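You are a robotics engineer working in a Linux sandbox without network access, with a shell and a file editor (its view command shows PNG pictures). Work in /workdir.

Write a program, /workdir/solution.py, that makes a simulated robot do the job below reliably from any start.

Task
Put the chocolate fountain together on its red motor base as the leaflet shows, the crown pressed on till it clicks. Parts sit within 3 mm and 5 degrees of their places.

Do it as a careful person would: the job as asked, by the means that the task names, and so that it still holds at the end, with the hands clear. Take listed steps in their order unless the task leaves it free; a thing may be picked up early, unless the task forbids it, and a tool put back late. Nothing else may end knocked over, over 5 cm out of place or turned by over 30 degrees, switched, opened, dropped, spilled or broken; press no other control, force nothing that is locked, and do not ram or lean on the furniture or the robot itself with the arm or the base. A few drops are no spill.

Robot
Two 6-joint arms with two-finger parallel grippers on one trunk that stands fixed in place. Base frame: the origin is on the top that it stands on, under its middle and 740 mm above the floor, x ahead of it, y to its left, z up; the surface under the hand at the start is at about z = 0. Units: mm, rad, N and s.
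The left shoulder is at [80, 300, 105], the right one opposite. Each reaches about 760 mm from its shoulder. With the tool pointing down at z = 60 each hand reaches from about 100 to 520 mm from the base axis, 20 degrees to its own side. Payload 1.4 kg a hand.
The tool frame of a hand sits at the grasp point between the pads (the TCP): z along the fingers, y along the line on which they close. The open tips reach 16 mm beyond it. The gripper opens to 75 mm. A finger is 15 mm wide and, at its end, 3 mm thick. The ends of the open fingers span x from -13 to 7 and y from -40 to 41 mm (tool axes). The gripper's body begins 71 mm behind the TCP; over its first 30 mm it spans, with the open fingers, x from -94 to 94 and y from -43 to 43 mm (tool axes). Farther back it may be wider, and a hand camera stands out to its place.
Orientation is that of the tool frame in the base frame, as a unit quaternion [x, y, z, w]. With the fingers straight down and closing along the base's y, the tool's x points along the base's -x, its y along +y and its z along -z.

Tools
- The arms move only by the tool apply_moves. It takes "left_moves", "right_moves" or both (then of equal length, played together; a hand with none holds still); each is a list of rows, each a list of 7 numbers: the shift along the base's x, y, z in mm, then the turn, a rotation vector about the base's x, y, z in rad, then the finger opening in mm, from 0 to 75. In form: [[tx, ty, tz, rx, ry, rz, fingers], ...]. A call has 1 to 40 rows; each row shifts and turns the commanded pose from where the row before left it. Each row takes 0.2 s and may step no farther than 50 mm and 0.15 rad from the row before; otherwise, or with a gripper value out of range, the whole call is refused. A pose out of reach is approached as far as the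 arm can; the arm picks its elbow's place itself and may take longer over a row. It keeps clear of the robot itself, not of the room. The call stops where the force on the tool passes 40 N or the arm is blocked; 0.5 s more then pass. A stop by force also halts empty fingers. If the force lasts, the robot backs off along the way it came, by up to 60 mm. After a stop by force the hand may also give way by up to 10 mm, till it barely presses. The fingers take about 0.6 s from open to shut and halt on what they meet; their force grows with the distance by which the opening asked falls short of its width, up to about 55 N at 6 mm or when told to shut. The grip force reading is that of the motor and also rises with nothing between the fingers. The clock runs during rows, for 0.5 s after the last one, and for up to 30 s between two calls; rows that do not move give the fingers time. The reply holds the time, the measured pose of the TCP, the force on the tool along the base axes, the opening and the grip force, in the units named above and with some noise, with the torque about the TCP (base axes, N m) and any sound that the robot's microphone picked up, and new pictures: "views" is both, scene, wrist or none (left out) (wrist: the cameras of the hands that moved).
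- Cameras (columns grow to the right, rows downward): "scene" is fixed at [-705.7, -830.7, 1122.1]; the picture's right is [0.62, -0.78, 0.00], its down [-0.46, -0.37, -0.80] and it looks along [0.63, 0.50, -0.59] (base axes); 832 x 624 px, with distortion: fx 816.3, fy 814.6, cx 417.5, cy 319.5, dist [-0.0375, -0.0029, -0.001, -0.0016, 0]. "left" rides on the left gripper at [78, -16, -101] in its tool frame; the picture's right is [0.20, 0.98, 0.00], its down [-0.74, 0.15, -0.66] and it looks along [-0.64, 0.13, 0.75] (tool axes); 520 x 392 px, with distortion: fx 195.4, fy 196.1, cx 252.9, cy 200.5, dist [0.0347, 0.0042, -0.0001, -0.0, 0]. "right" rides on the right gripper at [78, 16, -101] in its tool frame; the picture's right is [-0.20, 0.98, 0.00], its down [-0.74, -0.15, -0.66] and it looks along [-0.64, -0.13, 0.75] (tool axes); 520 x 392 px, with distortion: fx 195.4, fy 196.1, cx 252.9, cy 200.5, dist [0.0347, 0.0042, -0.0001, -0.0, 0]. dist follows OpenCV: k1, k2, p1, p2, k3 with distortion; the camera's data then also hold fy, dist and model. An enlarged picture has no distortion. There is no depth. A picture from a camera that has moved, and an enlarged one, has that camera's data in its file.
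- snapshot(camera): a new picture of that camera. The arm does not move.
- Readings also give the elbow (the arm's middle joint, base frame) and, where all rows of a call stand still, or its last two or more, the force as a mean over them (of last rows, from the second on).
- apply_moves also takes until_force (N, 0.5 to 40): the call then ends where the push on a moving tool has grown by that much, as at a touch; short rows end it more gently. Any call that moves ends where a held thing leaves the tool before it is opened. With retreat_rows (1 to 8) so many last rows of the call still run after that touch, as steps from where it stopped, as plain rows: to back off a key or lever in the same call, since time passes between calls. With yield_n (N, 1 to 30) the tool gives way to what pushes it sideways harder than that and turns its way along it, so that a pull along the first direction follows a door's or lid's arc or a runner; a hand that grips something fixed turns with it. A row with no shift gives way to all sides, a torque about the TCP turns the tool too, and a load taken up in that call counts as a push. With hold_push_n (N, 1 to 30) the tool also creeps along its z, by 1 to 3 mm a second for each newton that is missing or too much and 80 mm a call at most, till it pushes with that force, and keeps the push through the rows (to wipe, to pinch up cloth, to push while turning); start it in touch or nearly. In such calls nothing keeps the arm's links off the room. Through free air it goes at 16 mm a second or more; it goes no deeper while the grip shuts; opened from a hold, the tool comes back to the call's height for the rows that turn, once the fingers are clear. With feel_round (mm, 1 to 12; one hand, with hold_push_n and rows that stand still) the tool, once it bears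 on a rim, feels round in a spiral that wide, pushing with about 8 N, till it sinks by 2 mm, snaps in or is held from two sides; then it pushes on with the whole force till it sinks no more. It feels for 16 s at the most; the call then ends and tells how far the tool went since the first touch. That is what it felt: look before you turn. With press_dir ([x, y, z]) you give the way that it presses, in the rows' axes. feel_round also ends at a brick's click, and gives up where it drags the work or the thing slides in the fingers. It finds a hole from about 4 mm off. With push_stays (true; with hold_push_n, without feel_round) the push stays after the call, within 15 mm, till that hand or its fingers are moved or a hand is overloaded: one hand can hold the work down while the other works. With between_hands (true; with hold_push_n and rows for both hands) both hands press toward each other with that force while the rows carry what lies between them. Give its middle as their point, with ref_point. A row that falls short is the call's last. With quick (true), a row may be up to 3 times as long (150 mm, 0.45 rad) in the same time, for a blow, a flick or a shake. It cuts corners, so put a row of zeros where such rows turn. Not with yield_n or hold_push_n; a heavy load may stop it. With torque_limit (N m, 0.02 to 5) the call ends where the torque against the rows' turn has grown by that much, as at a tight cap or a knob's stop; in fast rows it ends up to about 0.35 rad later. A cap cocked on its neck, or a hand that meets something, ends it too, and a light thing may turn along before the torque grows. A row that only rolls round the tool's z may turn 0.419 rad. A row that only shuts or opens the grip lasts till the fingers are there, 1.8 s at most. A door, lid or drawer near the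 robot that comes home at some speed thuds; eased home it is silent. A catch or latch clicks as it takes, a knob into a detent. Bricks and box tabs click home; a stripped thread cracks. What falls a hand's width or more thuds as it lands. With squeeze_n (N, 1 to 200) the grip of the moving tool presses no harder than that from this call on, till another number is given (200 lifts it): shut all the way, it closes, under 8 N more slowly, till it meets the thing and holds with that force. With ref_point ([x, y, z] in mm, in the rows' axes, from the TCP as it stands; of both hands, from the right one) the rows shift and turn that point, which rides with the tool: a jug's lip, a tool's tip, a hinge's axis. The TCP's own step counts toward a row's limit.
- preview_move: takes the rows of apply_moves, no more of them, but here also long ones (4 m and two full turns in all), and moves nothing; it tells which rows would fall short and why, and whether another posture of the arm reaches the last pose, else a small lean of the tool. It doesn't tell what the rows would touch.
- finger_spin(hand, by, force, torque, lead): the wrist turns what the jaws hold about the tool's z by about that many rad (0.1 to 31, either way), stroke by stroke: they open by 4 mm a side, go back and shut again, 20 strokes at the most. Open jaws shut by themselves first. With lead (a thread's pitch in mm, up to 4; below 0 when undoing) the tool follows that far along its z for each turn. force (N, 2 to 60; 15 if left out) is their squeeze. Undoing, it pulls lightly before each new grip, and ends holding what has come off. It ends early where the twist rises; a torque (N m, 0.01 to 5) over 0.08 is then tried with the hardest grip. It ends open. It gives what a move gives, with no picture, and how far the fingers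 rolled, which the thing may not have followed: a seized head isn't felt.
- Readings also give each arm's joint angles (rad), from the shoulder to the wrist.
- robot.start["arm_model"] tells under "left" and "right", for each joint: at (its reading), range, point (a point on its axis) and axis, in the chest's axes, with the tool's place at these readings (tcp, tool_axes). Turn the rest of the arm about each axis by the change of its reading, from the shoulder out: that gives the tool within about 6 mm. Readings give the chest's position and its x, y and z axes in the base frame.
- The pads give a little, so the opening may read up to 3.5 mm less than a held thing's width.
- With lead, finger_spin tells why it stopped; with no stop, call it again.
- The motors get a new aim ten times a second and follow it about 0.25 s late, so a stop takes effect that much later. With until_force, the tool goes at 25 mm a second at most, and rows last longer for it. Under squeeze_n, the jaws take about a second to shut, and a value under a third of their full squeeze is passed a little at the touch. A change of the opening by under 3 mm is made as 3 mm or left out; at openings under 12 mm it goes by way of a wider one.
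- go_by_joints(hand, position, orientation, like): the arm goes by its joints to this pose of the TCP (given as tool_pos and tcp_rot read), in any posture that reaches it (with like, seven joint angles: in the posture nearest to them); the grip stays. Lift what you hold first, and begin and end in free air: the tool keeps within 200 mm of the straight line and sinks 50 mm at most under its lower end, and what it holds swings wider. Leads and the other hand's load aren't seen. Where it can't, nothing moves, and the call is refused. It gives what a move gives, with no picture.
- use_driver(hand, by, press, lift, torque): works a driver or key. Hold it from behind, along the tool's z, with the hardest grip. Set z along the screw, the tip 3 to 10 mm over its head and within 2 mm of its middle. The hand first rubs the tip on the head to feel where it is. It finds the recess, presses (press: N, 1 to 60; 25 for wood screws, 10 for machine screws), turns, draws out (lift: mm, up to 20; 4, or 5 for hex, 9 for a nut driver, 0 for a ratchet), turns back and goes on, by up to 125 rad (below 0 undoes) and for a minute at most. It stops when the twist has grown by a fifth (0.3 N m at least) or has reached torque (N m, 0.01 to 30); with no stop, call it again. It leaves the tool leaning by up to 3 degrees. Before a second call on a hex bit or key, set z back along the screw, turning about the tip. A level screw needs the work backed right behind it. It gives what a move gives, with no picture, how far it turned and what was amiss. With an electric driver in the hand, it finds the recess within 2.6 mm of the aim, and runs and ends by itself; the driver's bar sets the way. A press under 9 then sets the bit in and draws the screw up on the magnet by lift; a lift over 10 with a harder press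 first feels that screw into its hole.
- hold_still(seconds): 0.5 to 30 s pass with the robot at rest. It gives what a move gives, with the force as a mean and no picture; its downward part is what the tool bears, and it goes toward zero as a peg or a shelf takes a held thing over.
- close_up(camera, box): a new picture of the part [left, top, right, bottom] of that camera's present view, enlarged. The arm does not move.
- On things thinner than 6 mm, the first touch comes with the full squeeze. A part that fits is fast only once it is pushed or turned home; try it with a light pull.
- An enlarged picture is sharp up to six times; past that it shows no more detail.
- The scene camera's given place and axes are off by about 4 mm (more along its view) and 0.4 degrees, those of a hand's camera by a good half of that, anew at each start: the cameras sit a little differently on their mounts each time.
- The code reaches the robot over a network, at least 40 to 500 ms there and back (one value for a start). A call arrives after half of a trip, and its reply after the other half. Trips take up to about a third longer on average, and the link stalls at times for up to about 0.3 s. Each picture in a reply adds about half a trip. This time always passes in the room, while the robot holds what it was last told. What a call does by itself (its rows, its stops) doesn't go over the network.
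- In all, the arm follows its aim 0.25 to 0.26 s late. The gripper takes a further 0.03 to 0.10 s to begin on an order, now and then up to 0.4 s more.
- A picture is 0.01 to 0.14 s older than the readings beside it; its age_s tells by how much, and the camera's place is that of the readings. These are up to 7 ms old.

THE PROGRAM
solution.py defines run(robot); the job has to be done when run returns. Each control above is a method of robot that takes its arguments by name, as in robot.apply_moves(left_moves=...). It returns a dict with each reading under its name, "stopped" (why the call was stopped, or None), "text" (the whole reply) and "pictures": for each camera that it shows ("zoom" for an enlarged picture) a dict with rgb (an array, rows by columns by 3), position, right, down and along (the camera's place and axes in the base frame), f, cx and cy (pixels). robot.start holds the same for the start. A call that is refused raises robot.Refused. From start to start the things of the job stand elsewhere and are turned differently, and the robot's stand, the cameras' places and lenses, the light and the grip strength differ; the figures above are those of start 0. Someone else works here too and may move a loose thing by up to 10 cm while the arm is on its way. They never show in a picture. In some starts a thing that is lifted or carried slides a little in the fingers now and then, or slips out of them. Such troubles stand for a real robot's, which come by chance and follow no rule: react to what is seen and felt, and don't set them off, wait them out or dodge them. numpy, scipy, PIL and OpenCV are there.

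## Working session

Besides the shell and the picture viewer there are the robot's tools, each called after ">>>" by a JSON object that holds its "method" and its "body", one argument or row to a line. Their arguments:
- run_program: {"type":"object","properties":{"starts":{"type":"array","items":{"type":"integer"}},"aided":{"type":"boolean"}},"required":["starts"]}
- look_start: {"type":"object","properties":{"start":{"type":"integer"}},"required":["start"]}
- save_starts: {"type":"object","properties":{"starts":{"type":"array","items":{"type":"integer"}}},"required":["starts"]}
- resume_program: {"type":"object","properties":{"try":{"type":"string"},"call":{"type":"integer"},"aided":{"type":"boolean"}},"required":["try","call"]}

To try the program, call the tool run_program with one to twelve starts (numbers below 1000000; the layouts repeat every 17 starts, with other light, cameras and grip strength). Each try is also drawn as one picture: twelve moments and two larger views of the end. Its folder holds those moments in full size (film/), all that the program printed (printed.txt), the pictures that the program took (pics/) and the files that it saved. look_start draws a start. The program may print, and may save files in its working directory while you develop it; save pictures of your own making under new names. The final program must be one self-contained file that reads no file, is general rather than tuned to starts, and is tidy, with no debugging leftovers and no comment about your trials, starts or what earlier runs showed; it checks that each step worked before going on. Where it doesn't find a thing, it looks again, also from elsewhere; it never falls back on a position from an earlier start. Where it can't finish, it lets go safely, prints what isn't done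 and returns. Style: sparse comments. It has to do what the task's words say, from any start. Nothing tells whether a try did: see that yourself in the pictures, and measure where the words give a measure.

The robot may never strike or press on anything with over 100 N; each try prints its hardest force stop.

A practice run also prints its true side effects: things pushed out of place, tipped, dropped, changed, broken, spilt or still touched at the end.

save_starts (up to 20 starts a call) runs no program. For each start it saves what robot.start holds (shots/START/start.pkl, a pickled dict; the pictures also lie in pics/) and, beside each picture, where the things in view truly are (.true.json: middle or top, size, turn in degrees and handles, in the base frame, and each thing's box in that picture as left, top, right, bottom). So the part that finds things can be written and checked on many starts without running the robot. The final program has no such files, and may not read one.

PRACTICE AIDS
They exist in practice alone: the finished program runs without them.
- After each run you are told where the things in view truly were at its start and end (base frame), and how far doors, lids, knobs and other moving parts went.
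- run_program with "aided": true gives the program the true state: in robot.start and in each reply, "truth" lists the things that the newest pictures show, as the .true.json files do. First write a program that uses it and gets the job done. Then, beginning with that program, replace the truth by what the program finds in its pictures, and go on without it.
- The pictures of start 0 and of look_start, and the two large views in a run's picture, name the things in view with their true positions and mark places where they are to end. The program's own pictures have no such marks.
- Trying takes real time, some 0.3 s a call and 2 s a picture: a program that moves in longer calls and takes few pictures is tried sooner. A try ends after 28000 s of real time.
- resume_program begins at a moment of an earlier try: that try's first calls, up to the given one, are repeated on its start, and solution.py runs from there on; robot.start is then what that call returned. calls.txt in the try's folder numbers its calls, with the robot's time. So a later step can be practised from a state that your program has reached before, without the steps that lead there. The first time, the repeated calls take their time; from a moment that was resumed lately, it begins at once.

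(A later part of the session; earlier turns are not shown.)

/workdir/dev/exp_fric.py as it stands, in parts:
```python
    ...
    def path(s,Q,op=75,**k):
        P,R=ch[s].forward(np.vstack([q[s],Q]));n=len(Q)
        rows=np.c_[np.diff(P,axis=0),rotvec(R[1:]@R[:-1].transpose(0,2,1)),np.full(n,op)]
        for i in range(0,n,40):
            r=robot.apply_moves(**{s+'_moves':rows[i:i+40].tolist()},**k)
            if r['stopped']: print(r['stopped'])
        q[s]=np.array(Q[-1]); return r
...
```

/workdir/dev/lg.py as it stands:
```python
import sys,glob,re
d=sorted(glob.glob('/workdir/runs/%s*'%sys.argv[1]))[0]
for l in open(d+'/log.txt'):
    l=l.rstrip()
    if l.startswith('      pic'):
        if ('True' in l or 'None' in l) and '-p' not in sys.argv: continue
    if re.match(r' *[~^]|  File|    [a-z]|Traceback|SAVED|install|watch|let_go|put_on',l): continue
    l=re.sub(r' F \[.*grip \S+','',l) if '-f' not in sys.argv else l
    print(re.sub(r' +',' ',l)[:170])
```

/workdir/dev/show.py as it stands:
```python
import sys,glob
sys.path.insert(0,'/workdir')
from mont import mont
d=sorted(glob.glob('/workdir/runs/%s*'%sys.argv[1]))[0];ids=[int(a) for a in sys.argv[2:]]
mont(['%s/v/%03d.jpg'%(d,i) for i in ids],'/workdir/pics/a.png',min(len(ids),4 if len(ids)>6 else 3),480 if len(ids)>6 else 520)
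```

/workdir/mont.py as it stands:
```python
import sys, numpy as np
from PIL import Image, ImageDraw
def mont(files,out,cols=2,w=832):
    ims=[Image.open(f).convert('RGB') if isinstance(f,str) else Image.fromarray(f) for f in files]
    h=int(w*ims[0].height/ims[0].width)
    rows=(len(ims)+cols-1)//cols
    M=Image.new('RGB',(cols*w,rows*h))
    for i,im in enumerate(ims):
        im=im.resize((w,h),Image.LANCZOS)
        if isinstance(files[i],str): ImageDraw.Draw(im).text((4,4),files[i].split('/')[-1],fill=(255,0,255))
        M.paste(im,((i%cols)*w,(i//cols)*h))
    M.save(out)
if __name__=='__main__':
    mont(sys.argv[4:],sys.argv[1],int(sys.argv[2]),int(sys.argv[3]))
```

```bash
cd /workdir && python dev/lg.py 036_start0 -p | awk '/call439 h/,/call472 h/' | cut -c1-150 | head -60
```

```text
 auger call439 h 23.8 err [-2. -0.5] lean 0.3 -> 0.0 [94.0, 254.0] 1
 pic257 call442 right tower True 0.66 n207 s7 [-0.3 -0.6 0.3]
 pic258 call443 left base* True 0.76 n596 s2 [-0.4 1. -0.2]
 pic258 call443 left tower True 0.91 n98 s1 [0.3 0.5 0.1]
 pic259 call444 scene base* True 0.70 n1871 s0 [-0.8 -0.9 0.9]
 pic259 call444 scene tower True 0.61 n121 s1 [ 1. 0.8 -0.9]
NOTE auger [1.19, 0.45] call 447
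 pic260 call447 right auger True 0.71 n74 s5 [2.3 5.3 1.8]
 pic261 call447 left auger True 0.54 n68 s12 [-3.1 -5.6 1.2]
 pic262 call447 scene auger True 0.52 n52 s1 [-0.7 -0. 0.5] | 0.84 n49 s1 [-2.7 -1. -0.9]
 auger call447 h 21.0 err [-4.8 -3. ] lean 2.0 -> -1.0 [88.0, 248.0] 0
NOTE TROUBLE the auger does not sit right call 447
recover call 447 t941
take left auger 90 call 451 t950
 pic263 call453 left auger True 0.73 n56 s2 [ 2.7 1.1 -1.8]
 pic264 call455 left auger True 0.93 n60 s1 [ 0.7 -0.1 0.9]
 pic265 call457 left auger True 0.97 n60 s0 [ 0.1 -0.4 0.6]
 pic266 call459 left auger True 0.98 n59 s0 [-0.1 -0.3 0.6]
 pic267 call462 right base* True 0.67 n620 s1 [-0.5 1. -0.1]
 pic267 call462 right tower True 0.57 n127 s1 [ 0.4 0.5 -0.6]
 pic267 call462 right auger True 0.41 n61 s7 [ 3.3 -1.9 8. ] | 0.40 n61 s4 [ 3.4 -1.8 8.1] | 0.53 n63 s2 [-2.6 -2.6 8.6]
 pic268 call463 left base* True 0.63 n618 s1 [-0.2 -1.2 0.5]
 pic268 call463 left tower True 0.72 n78 s0 [ 0.1 -0.1 -0.2]
 pic268 call463 left auger None 0.81 n22 s4 [-3. -4.2 0.3]
 pic269 call464 scene base* True 0.75 n1601 s0 [-0.6 -0.6 0.6]
 pic269 call464 scene tower True 0.76 n40 s0 [ 0.3 0.2 -0.3]
 pic269 call464 scene auger None 0.00 n0 s0 [0. 0. 0.]
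 pic270 call465 right tower True 0.59 n128 s1 [ 0.3 0.4 -0.2]
 pic270 call465 right auger True 0.50 n52 s1 [-0.8 -0.1 -0.2] | 0.56 n67 s10 [ 5.1 -5.2 -1. ]
 pic271 call466 left tower True 0.73 n90 s0 [ 0.1 -0.1 0. ]
 pic271 call466 left auger None 0.64 n27 s4 [-3. -4.3 0.4]
 pic272 call467 scene base* True 0.74 n1614 s0 [-0.5 -0.6 0.6]
 pic272 call467 scene tower True 0.75 n40 s0 [ 0.5 0.3 -0.4]
 pic272 call467 scene auger None 0.00 n0 s0 [0. 0. 0.]
 pic273 call468 right tower True 0.62 n127 s1 [ 0.2 0.3 -0.2]
 pic273 call468 right auger True 0.52 n56 s0 [-0.2 -0.6 -0. ] | 0.53 n59 s0 [-0.2 -1. -0. ] | 0.50 n44 s0 [-0.4 -1.5 0. ]
 pic274 call469 left tower True 0.74 n91 s0 [-0.1 0. -0.1]
 pic274 call469 left auger None 0.64 n29 s4 [-2.7 -4. 0.3]
 pic275 call470 scene base* True 0.74 n1625 s0 [-0.4 -0.4 0.4]
 pic275 call470 scene tower True 0.78 n40 s0 [ 0.5 0.4 -0.4]
 pic275 call470 scene auger None 0.00 n0 s0 [0. 0. 0.]
 auger call472 h 28.7 err [-3.8 -5.4] lean 1.5 -> 0.0 [88.0, 249.0] 3
```

```bash
cd /workdir && python dev/show.py 036_start0 260 261 262 266 267 268
```

```text
(no output)
```

View /workdir/pics/a.png

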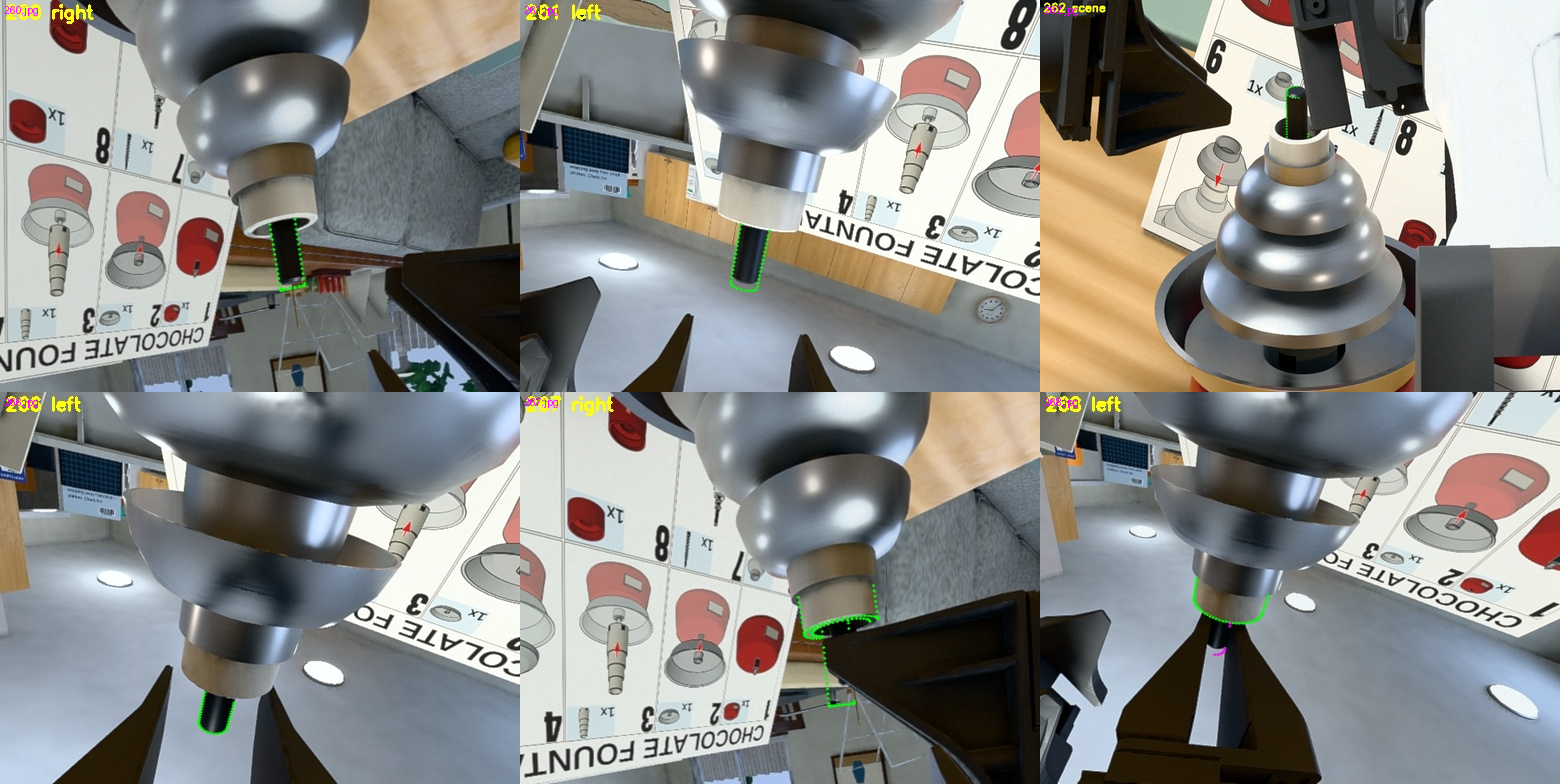

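```bash
cd /workdir && python dev/lg.py 036_start10 | awk '/take left tower/,/take right large/' | cut -c1-150 | head -40; python dev/lg.py 036_start10 -p | awk '/take right auger 80 call 420/,/recover/' | cut -c1-170 | tail -22
```

```text
take left tower 42 call 70 t182
 tower call98 h 49.1 err [ 0. -1.7] lean 0.4 -> 33.0 [115.0, 270.0] 1
 tower call102 h 33.8 err [-1.3 -2.5] lean 0.4 -> 33.0 [100.0, 255.0] 0
 tower call106 h 35.0 err [-0.3 -2.2] lean 0.4 -> 33.0 [102.0, 256.0] 0
 tower call107 h 25.8 err [-2. -3.2] lean 0.6 -> -33.0 [92.0, 246.0] 0
 tower call113 h 25.3 err [-1.6 -2.8] lean 0.7 -> 19.1 [92.0, 246.0] 0
 tower call117 h 22.7 err [-1.4 -2.9] lean 0.9 -> 19.1 [89.0, 244.0] 1
 tower call121 h 21.8 err [-0.8 -1.5] lean 1.2 -> 19.1 [88.0, 243.0] 1
 tower call125 h 20.7 err [-0.9 -1.3] lean 1.3 -> 19.1 [87.0, 242.0] 1
 tower call129 h 20.7 err [-1.2 -0.1] lean 1.3 -> 19.1 [87.0, 242.0] 1
 tower call130 h 12.6 err [-0.9 -0.8] lean 1.2 -> -19.1 [79.0, 234.0] 1
 tower call134 h 2.6 err [-1. -0.6] lean 1.3 -> 0.0 [69.0, 224.0] 1
NOTE tower [0.63, -0.04, 0.05] call 142
 pic86 call142 scene tower False 0.36 n244 s3 [0.4 0.1 0.2] | 0.41 n252 s3 [3.1 3. 1. ]
 tower call142 h 2.3 err [-3.6 -1.7] lean 0.4 -> -1.0 [69.0, 223.0] 0
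NOTE TROUBLE the tower does not sit right call 142
recover call 142 t306
take right tower 50 call 145 t318
 tower call169 h 2.7 err [ 2.1 -0.5] lean 0.5 -> 0.0 [69.0, 224.0] 1
NOTE tower [0.73, 0.15, 0.33] call 175
 tower call175 h 1.6 err [0.3 0.8] lean 0.3 -> -1.0 [69.0, 223.0] 0
take right large 54 call 177 t375
take right auger 80 call 420 t937
 pic235 call422 right auger True 0.78 n88 s6 [-4.4 -2.5 -2. ]
 pic236 call424 right auger True 0.80 n98 s2 [-0.8 -0.8 -1.7]
 pic237 call426 right auger True 0.82 n102 s2 [-0.3 -0.8 -1.6]
 pic238 call428 right auger True 0.85 n110 s1 [-0.2 -0.5 -0.7]
 pic239 call432 right auger True 0.70 n41 s1 [-0.3 -0.9 1.1]
 pic240 call435 right base* None 0.00 n0 s0 [0. 0. 0.]
 pic240 call435 right tower None 0.00 n0 s0 [0. 0. 0.]
 pic240 call435 right auger None 0.78 n26 s0 [-0.1 0.3 -0.1]
 pic241 call436 scene base* True 0.63 n1395 s1 [-0.4 -0.4 1.8]
 pic241 call436 scene tower None 0.00 n0 s0 [0. 0. 0.]
 pic241 call436 scene auger None 0.26 n15 s0 [-0. -0.4 -0.5]
 pic242 call437 right base* None 0.00 n0 s0 [0. 0. 0.]
 pic242 call437 right tower None 0.00 n0 s0 [0. 0. 0.]
 pic242 call437 right auger None 0.77 n26 s0 [-0.1 0.2 -0.1]
 pic243 call438 scene base* True 0.63 n1395 s0 [-0.4 -0.4 1.7]
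 pic243 call438 scene tower None 0.00 n0 s0 [0. 0. 0.]
 pic243 call438 scene auger None 0.26 n15 s0 [-0. -0.4 -0.5]
NOTE TROUBLE the base is not where it was expected call 438
recover call 438 t973
```

```bash
cd /workdir && python dev/lg.py 036_start0 | awk '/take left crown/,0' | cut -c1-120 | head -60; python dev/lg.py 036_start2 | awk '/NOTE auger/,0' | cut -c1-150 | head -12;  python dev/lg.py 036_start1 | awk '/NOTE auger/,0' | cut -c1-150 | head -6; python dev/lg.py 036_start1 | awk '/take left tower/,/take left large/' | cut -c1-150 | head -10
```

```text
take left crown 42 call 648 t1483
 crown call673 h 187.2 err [-0.3 -1. ] lean 0.2 -> 169.4 [256.0, 276.0] 0
 crown call677 h 172.2 err [-0.1 -1.1] lean 0.3 -> 169.4 [241.0, 261.0] 0
 crown call678 h 161.7 err [-0.2 -1.4] lean 0.3 -> -169.4 [230.0, 251.0] 0
 crown call684 h 161.7 err [-0.5 -1.2] lean 0.6 -> 154.0 [231.0, 251.0] 0
 crown call688 h 155.0 err [-0. -0.4] lean 0.5 -> 154.0 [224.0, 244.0] 0
 crown call692 h 154.5 err [-0. -1.3] lean 0.5 -> 154.0 [223.0, 244.0] 0
 crown call696 h 154.5 err [-0.1 -1.1] lean 0.5 -> 154.0 [223.0, 244.0] 0
 crown call700 h 155.1 err [-0.2 -0.7] lean 0.4 -> 154.0 [224.0, 244.0] 0
 crown call704 h 157.6 err [-0.6 0.3] lean 0.6 -> 154.0 [226.0, 246.0] 1
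 crown call705 h 152.0 err [-0.7 0.5] lean 0.6 -> -154.0 [221.0, 241.0] 1
 crown call709 h 158.9 err [0.2 0.8] lean 0.5 -> 154.0 [228.0, 248.0] 0
 crown call713 h 154.6 err [2.8 0.9] lean 0.3 -> 154.0 [223.0, 243.0] 0
 crown call717 h 158.0 err [-0.4 0.5] lean 0.3 -> 154.0 [227.0, 247.0] 0
 crown call721 h 153.7 err [0.7 0.2] lean 0.5 -> 154.0 [223.0, 243.0] 0
 crown call722 h 154.4 err [2.3 0.6] lean 1.3 -> -154.0 [223.0, 244.0] 1
 crown call726 h 154.9 err [-0.3 0.4] lean 0.8 -> 154.0 [223.0, 244.0] 0
 crown call727 h 154.4 err [0.7 0.7] lean 1.5 -> -154.0 [223.0, 244.0] 1
 crown call731 h 155.4 err [-1.5 0.9] lean 1.6 -> 154.0 [224.0, 245.0] 1
 crown call735 h 155.1 err [-1.7 -2. ] lean 0.4 -> 154.0 [224.0, 245.0] 1
 crown call739 h 157.3 err [-2.2 -1.1] lean 0.5 -> 154.0 [225.0, 246.0] 1
 crown call743 h 156.5 err [-1. -0.9] lean 0.5 -> 154.0 [225.0, 246.0] 1
 crown call747 h 156.3 err [-1.1 0.9] lean 0.6 -> 154.0 [224.0, 245.0] 1
 crown call751 h 157.0 err [-1. 0.7] lean 0.6 -> 154.0 [225.0, 246.0] 1
 crown call755 h 156.6 err [-1.8 0.6] lean 0.6 -> 154.0 [225.0, 246.0] 1
 crown call756 h 154.0 err [-0.5 1.1] lean 1.1 -> -154.0 [222.0, 243.0] 2
 crown call760 h 157.5 err [-0.9 1.1] lean 0.8 -> 154.0 [226.0, 247.0] 1
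 crown call764 h 157.7 err [-0.4 0.4] lean 0.5 -> 154.0 [226.0, 247.0] 1
 crown call765 h 155.0 err [1.5 1.1] lean 1.3 -> -154.0 [223.0, 244.0] 2
 crown call769 h 156.7 err [-0.7 0.9] lean 0.6 -> 154.0 [225.0, 246.0] 1
 crown call773 h 157.3 err [-0.2 0.5] lean 0.5 -> 154.0 [226.0, 247.0] 1
 crown call774 h 154.3 err [-0.2 0.8] lean 1.1 -> -154.0 [222.0, 244.0] 1
 crown call778 h 157.5 err [-1.4 0.8] lean 0.5 -> 154.0 [226.0, 247.0] 1
 crown call782 h 159.1 err [2.8 0.1] lean 0.6 -> 154.0 [227.0, 248.0] 1
 crown call786 h 156.8 err [1.4 0.3] lean 0.5 -> 154.0 [225.0, 246.0] 1
 crown call790 h 155.7 err [-0. 0.3] lean 0.6 -> 154.0 [224.0, 245.0] 1
 crown call791 h 147.2 err [-0.1 0.8] lean 0.7 -> -154.0 [215.0, 236.0] 1
 crown call795 h 146.8 err [0.3 0.4] lean 0.8 -> 0.0 [215.0, 236.0] 1
 crown call797 h 145.9 err [-0.4 0.6] lean 0.8 -> 4.0 [215.0, 236.0] 1
 crown call798 h 144.6 err [-0.9 0.7] lean 0.7 -> 8.0 [215.0, 236.0] 1
 crown call799 h 143.1 err [-2.3 0.5] lean 0.6 -> 12.0 [214.0, 236.0] 2
 SOUND 800 snap
 crown call800 h 141.2 err [-3.5 1.8] lean 0.4 -> 16.0 [214.0, 235.0] 1
NOTE crown [0.46, -0.1, 0.14] call 809
 crown call809 h 145.6 err [-0.4 -0.3] lean 0.4 -> -1.0 [214.0, 234.0] 0
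NOTE auger [1.16, 0.78] call 450
 auger call450 h 19.0 err [-0.3 -0.5] lean 0.9 -> -1.0 [88.0, 248.0] 0
 pic278 call453 scene crown False 0.04 n402 s0 [ 0.2 -0. -0.1] | 0.04 n394 s0 [-0.4 -0.6 -0. ] | 0.07 n549 s3 [ 1.7 11.8 -0.1]
search crown call 453 t982
NOTE crown [-0.1, -0.1, -0.1] call 458
find call 458 t992
take left crown 42 call 471 t1023
 pic290 call481 left crown False 0.50 n906 s8 [-0.2 0.6 -0.1] | 0.50 n906 s8 [-0.2 0.6 -0.1] | 0.50 n906 s8 [-0.2 0.6 -0.1]
 pic292 call485 left crown False 0.50 n910 s6 [-0.3 0.3 -0.3] | 0.50 n910 s6 [-0.3 0.3 -0.3] | 0.50 n910 s6 [-0.3 0.3 -0.3]
 crown call498 h 188.1 err [-0. -1.9] lean 0.1 -> 169.4 [257.0, 277.0] 0
 crown call502 h 172.0 err [-0.7 -1.1] lean 0.3 -> 169.4 [241.0, 262.0] 1
 crown call503 h 162.9 err [-0.4 -1.6] lean 0.4 -> -169.4 [232.0, 252.0] 1
NOTE auger [1.21, 0.66] call 455
 auger call455 h 18.8 err [ 1. -1.] lean 0.4 -> -1.0 [88.0, 248.0] 0
 pic256 call458 scene crown False 0.16 n305 s1 [-0.9 -1.6 0.2] | 0.16 n305 s0 [-1.1 -1.7 0.2] | 0.19 n308 s2 [-5.3 -6.4 -0.8]
search crown call 458 t1041
NOTE crown [-0.1, -0.1, -0.1] call 463
find call 463 t1048
take left tower 42 call 68 t266
NOTE TROUBLE the tower is not where it was expected call 81
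recover call 81 t283
search tower call 84 t289
NOTE tower [-0.1, -0.1, -0.1] call 89
find call 89 t297
 pic44 call91 scene crown False 0.22 n67 s0 [-0.2 0.7 0. ]
 pic46 call94 scene base False 0.42 n74 s0 [ 1.5 2.2 -1.6]
 pic46 call94 scene crown False 0.25 n67 s1 [-0.3 0.8 0.1]
 pic47 call96 left crown False 0.48 n74 s0 [ 0.3 -0.1 -0.1]
```

```bash
cd /workdir && python - <<'EOF'
import sys
sys.path.insert(0,'/workdir')
from mont import mont
mont(['runs/036_start2/v/278.jpg','runs/036_start1/v/256.jpg','runs/036_start2/v/290.jpg','runs/036_start1/v/039.jpg','runs/036_start1/v/040.jpg','runs/036_start1/v/041.jpg'],'pics/a.png',3,520)
EOF
python dev/lg.py 036_start1 -p | awk '/take left tower/,/recover/' | cut -c1-150 | head -12; python dev/lg.py 036_start10 -p | awk '/take left small 42/,/take right small/' | cut -c1-150 | grep -v "True" | head -20
```

```text
take left tower 42 call 68 t266
 pic37 call70 left tower True 0.57 n545 s8 [-3.5 2.1 -0.3]
 pic38 call72 left tower True 0.55 n460 s10 [-0.7 3.4 -0.7]
 pic39 call74 left tower True 0.67 n420 s5 [-0.5 1.9 -1. ]
 pic40 call76 left tower True 0.67 n369 s1 [-0.3 0.1 -0.5]
 pic41 call78 left tower True 0.64 n377 s8 [ 0.7 -1. -0. ]
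NOTE TROUBLE the tower is not where it was expected call 81
recover call 81 t283
take left tower 42 call 97 t385
 pic48 call99 left tower True 0.61 n429 s6 [ 2.3 -2. -0.2]
 pic49 call101 left tower True 0.61 n282 s2 [ 0.2 -0.7 -1.2]
 pic50 call103 left tower True 0.68 n205 s2 [ 1.4 -0.5 0. ]
take left small 42 call 302 t619
 pic182 call306 left small False 0.10 n790 s1 [-1.1 -1.1 0.3] | 0.10 n778 s3 [ 2. -1.3 2.7] | 0.12 n774 s2 [ -0.6 -10.3 1. ]
 pic183 call307 scene small False 0.08 n86 s2 [ 0.4 -0.8 1. ]
NOTE TROUBLE the small is not where it was expected call 307
recover call 307 t628
search small call 310 t633
NOTE small [-0.1, -0.1] call 315
find call 315 t645
 pic186 call317 scene base None 0.51 n26 s0 [ 0.2 0.2 -0.8]
take left small 48 call 317 t655
 STOP 335 stopped in row 6 (left hand): the held thing left the tool; the commanded pose is now the measured one
NOTE TROUBLE the small is not where it was expected call 335
recover call 335 t734
search small call 338 t750
NOTE small [-0.1, -0.1] call 343
find call 343 t762
 pic196 call345 scene base None 0.51 n26 s0 [ 0.2 0.2 -0.7]
take right small 54 call 345 t773Traceback (most recent call last):
  File "/workdir/dev/lg.py", line 9, in <module>
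    print(re.sub(r' +',' ',l)[:170])
    ~~~~~^^^^^^^^^^^^^^^^^^^^^^^^^^^
BrokenPipeError: [Errno 32] Broken pipe
```

View /workdir/pics/a.png

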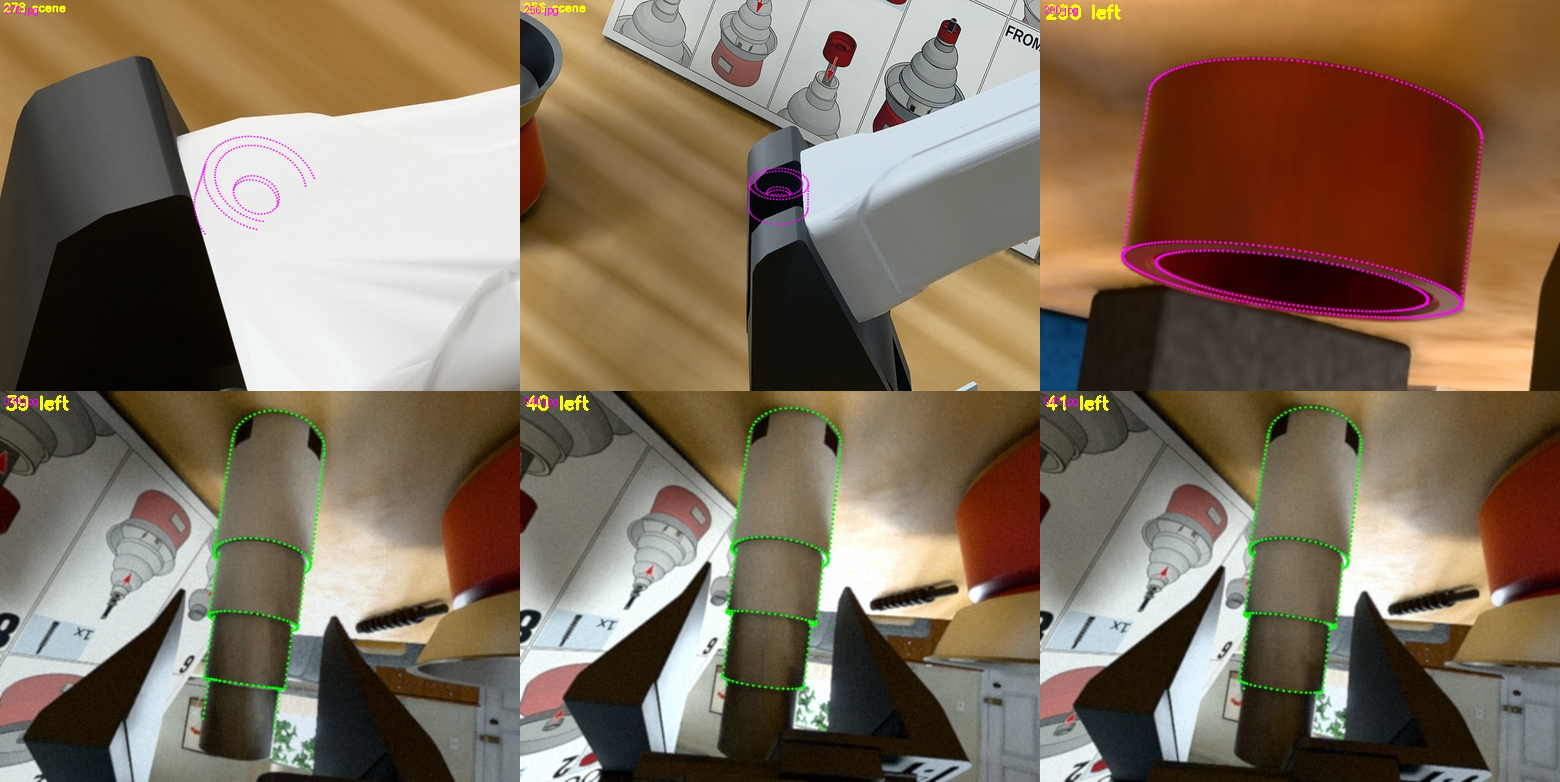

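```bash
cd /workdir && ls runs/036_start1 && sed -n '78,84p' runs/036_start1/calls.txt | cut -c1-250; grep -n "FOUND" runs/036_start1/log.txt | cut -c1-200; python dev/lg.py 036_start1 -p | awk '/take left tower 42 call 97/,/take left large/' | cut -c1-150 | head -12
```

```text
calls.txt
film
film.png
log.txt
pics
printed.txt
solution.py
state_auger.pkl
state_basin.pkl
state_crown.pkl
state_large.pkl
state_medium.pkl
state_pin.pkl
state_press.pkl
state_small.pkl
state_tower.pkl
v
78 198.8 s close_up
79 201.1 s apply_moves
80 202.4 s apply_moves
81 204.7 s apply_moves
82 206.0 s apply_moves
83 208.2 s apply_moves
84 211.9 s apply_moves
41:FOUND base [324. 425.] basin [206. 647.] tower [486. 373.] large [376. 217.] medium [104. 121.] small [355.  83.] auger [406. 686.] crown [483. 252.] call 21
take left tower 42 call 97 t385
 pic48 call99 left tower True 0.61 n429 s6 [ 2.3 -2. -0.2]
 pic49 call101 left tower True 0.61 n282 s2 [ 0.2 -0.7 -1.2]
 pic50 call103 left tower True 0.68 n205 s2 [ 1.4 -0.5 0. ]
 pic51 call105 left tower True 0.81 n99 s0 [ 0.5 -0.2 -0.2]
 pic52 call107 left tower True 0.83 n99 s3 [-0.1 1.5 -0. ]
 pic53 call111 left tower True 0.65 n345 s2 [-2.2 -0.1 -0.7]
 pic54 call115 right base* True 0.72 n708 s2 [-0.7 1. 0.3]
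 pic54 call115 right basin True 0.72 n587 s2 [ 0.1 -0.3 -0.2]
 pic54 call115 right tower True 0.73 n128 s1 [ 0. -0.5 0.1]
 pic55 call116 left basin True 0.80 n464 s2 [-0.5 0.7 0.5]
 pic55 call116 left tower True 0.68 n299 s1 [-0.2 -0.1 -0.1]
```

```bash
cd /workdir && python - <<'EOF'
import sys
sys.path.insert(0,'/workdir')
from mont import mont
mont(['runs/036_start1/v/%03d.jpg'%i for i in (42,44,47,48,49,50)],'pics/a.png',3,520)
EOF
```

```text
(no output)
```

View /workdir/pics/a.png

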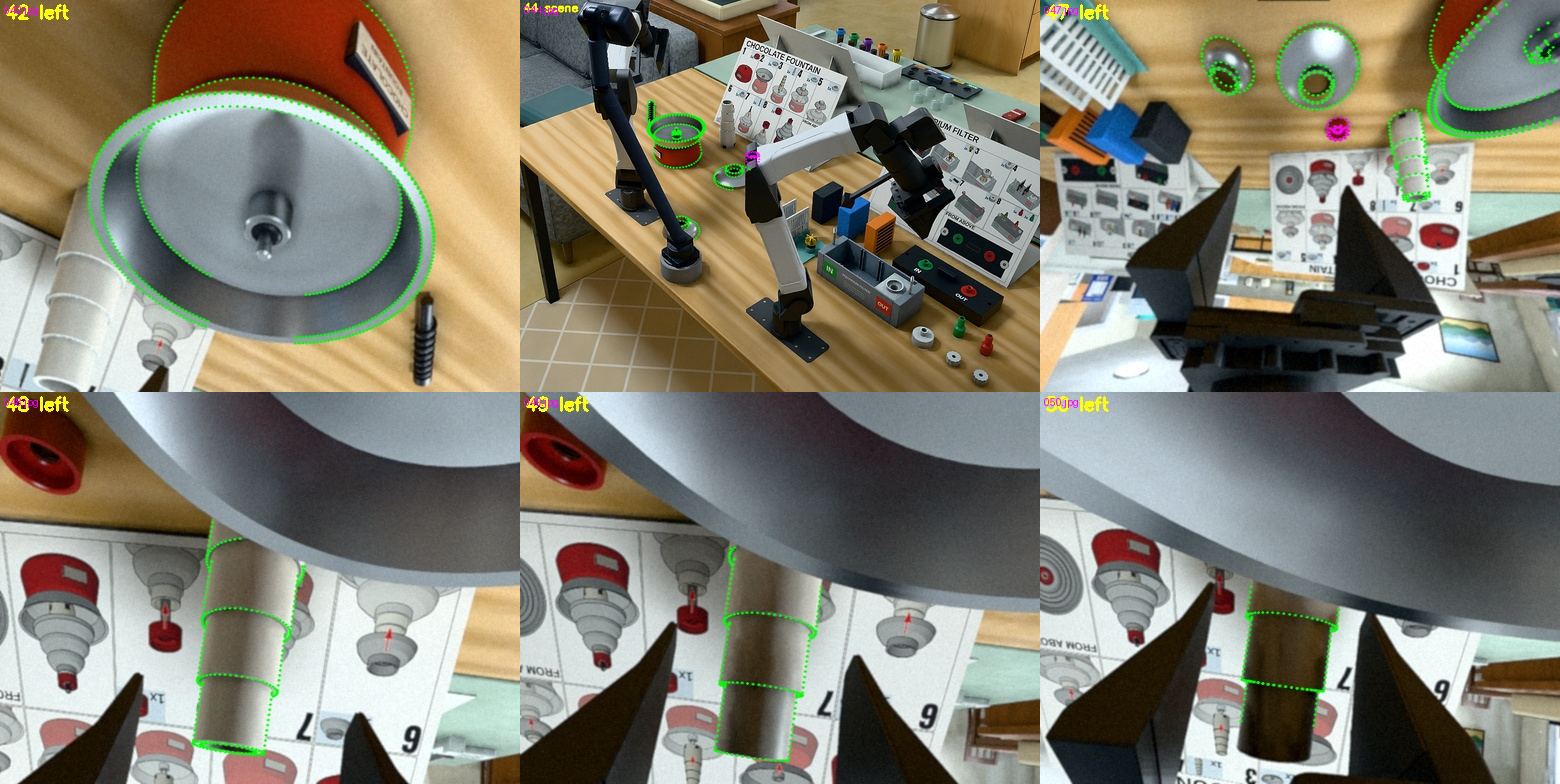

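```bash
cd /workdir && cat > dev/exp_peek.py <<'EOF'
import cv2,numpy as np
def main(robot,CFG):
    s=robot.start;print({k:v for k,v in s.items() if 'opening' in k or 'grip' in k or k in('stopped','heard')})
    ims=[]
    for c in CFG['cams']:
        r=robot.snapshot(camera=c);ims.append(cv2.resize(r['pictures'][c]['rgb'],(520,392)))
    print([ (t['name'],t['centre'],t['tilt']) for t in r.get('truth') or [] if 'fountain' in t['name']])
    cv2.imwrite('peek.png',np.hstack(ims)[...,::-1])
EOF
cp dev/cfg.json dev/cfg_std.json; echo '{"raw":"exp_peek","cams":["scene","left"]}' > dev/cfg.json
```

```text
(no output)
```

>>> {"method": "resume_program", "body": {
  "try": "036_start1",
  "call": 81,
  "aided": true
}}

```text
start 1: the program ran to its end; ended at 205 s after 2 calls; force stops 0; side effects: cf tower is still touched; picture: runs/037_start1/film.png
truly, at the start (base frame, mm): fountain motor base middle [306.0, 423.0, 51.0], turned -97.0 degrees; fountain basin middle [188.0, 643.0, 19.0], turned 29.0 degrees; fountain tower middle [466.0, 373.0, 77.0], turned 22.0 degrees; large fountain tier middle [359.0, 217.0, 17.0], turned -101.0 degrees; medium fountain tier middle [90.0, 121.0, 17.0], turned -155.0 degrees; small fountain tier middle [338.0, 84.0, 17.0], turned 72.0 degrees; fountain auger middle [387.0, 683.0, 11.0], turned -36.0 degrees; fountain crown middle [464.0, 252.0, 10.0], turned 89.0 degrees; carbon cartridge middle [425.0, -260.0, 45.0], turned -90.0 degrees; blue filter foam middle [425.0, -175.0, 45.0], turned -90.0 degrees; filter case middle [285.0, -340.0, 60.0], turned -90.0 degrees; filter lid middle [425.0, -455.0, 28.0], turned -90.0 degrees; black filter foam middle [425.0, -85.0, 45.0], turned -90.0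 degrees; filter grid middle [285.0, -111.0, 50.0], turned -90.0 degrees; aquarium filter leaflet middle [631.0, -340.0, 133.0], turned -90.0 degrees; drip stand middle [285.0, -115.0, 13.0], turned -90.0 degrees
truly, at the end (base frame, mm): fountain motor base middle [306.0, 423.0, 51.0], turned -97.0 degrees; fountain basin middle [306.0, 423.0, 85.0], turned -12.0 degrees; fountain tower middle [465.0, 371.0, 85.0], turned 26.0 degrees; large fountain tier middle [359.0, 217.0, 17.0], turned -101.0 degrees; medium fountain tier middle [90.0, 121.0, 17.0], turned -155.0 degrees; fountain auger middle [387.0, 683.0, 11.0], turned -36.0 degrees; chocolate fountain leaflet middle [630.0, 306.0, 133.0], turned -87.0 degrees; filter case middle [285.0, -340.0, 60.0], turned -90.0 degrees; filter lid middle [425.0, -455.0, 28.0], turned -90.0 degrees; carbon cartridge middle [425.0, -260.0, 45.0], turned -90.0 degrees; filter impeller middle [285.0, -159.0, 27.0], turned -90.0 degrees; blue filter foam middle [425.0, -175.0, 45.0], turned -90.0 degrees; filter grid middle [285.0, -111.0, 50.0], turned -90.0 degrees
{'stopped': None, 'left_opening': 37.9, 'left_grip_force': 27.9, 'right_opening': 75.0, 'right_grip_force': 0.1}
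[('fountain motor base', [306.0, 423.0, 51.0], 0), ('fountain basin', [306.0, 423.0, 85.0], 0), ('fountain tower', [465.0, 371.0, 85.0], 1), ('large fountain tier', [359.0, 217.0, 17.0], 0), ('medium fountain tier', [90.0, 121.0, 17.0], 0), ('fountain auger', [387.0, 683.0, 11.0], 90), ('chocolate fountain leaflet', [630.0, 306.0, 133.0], 0)]
```

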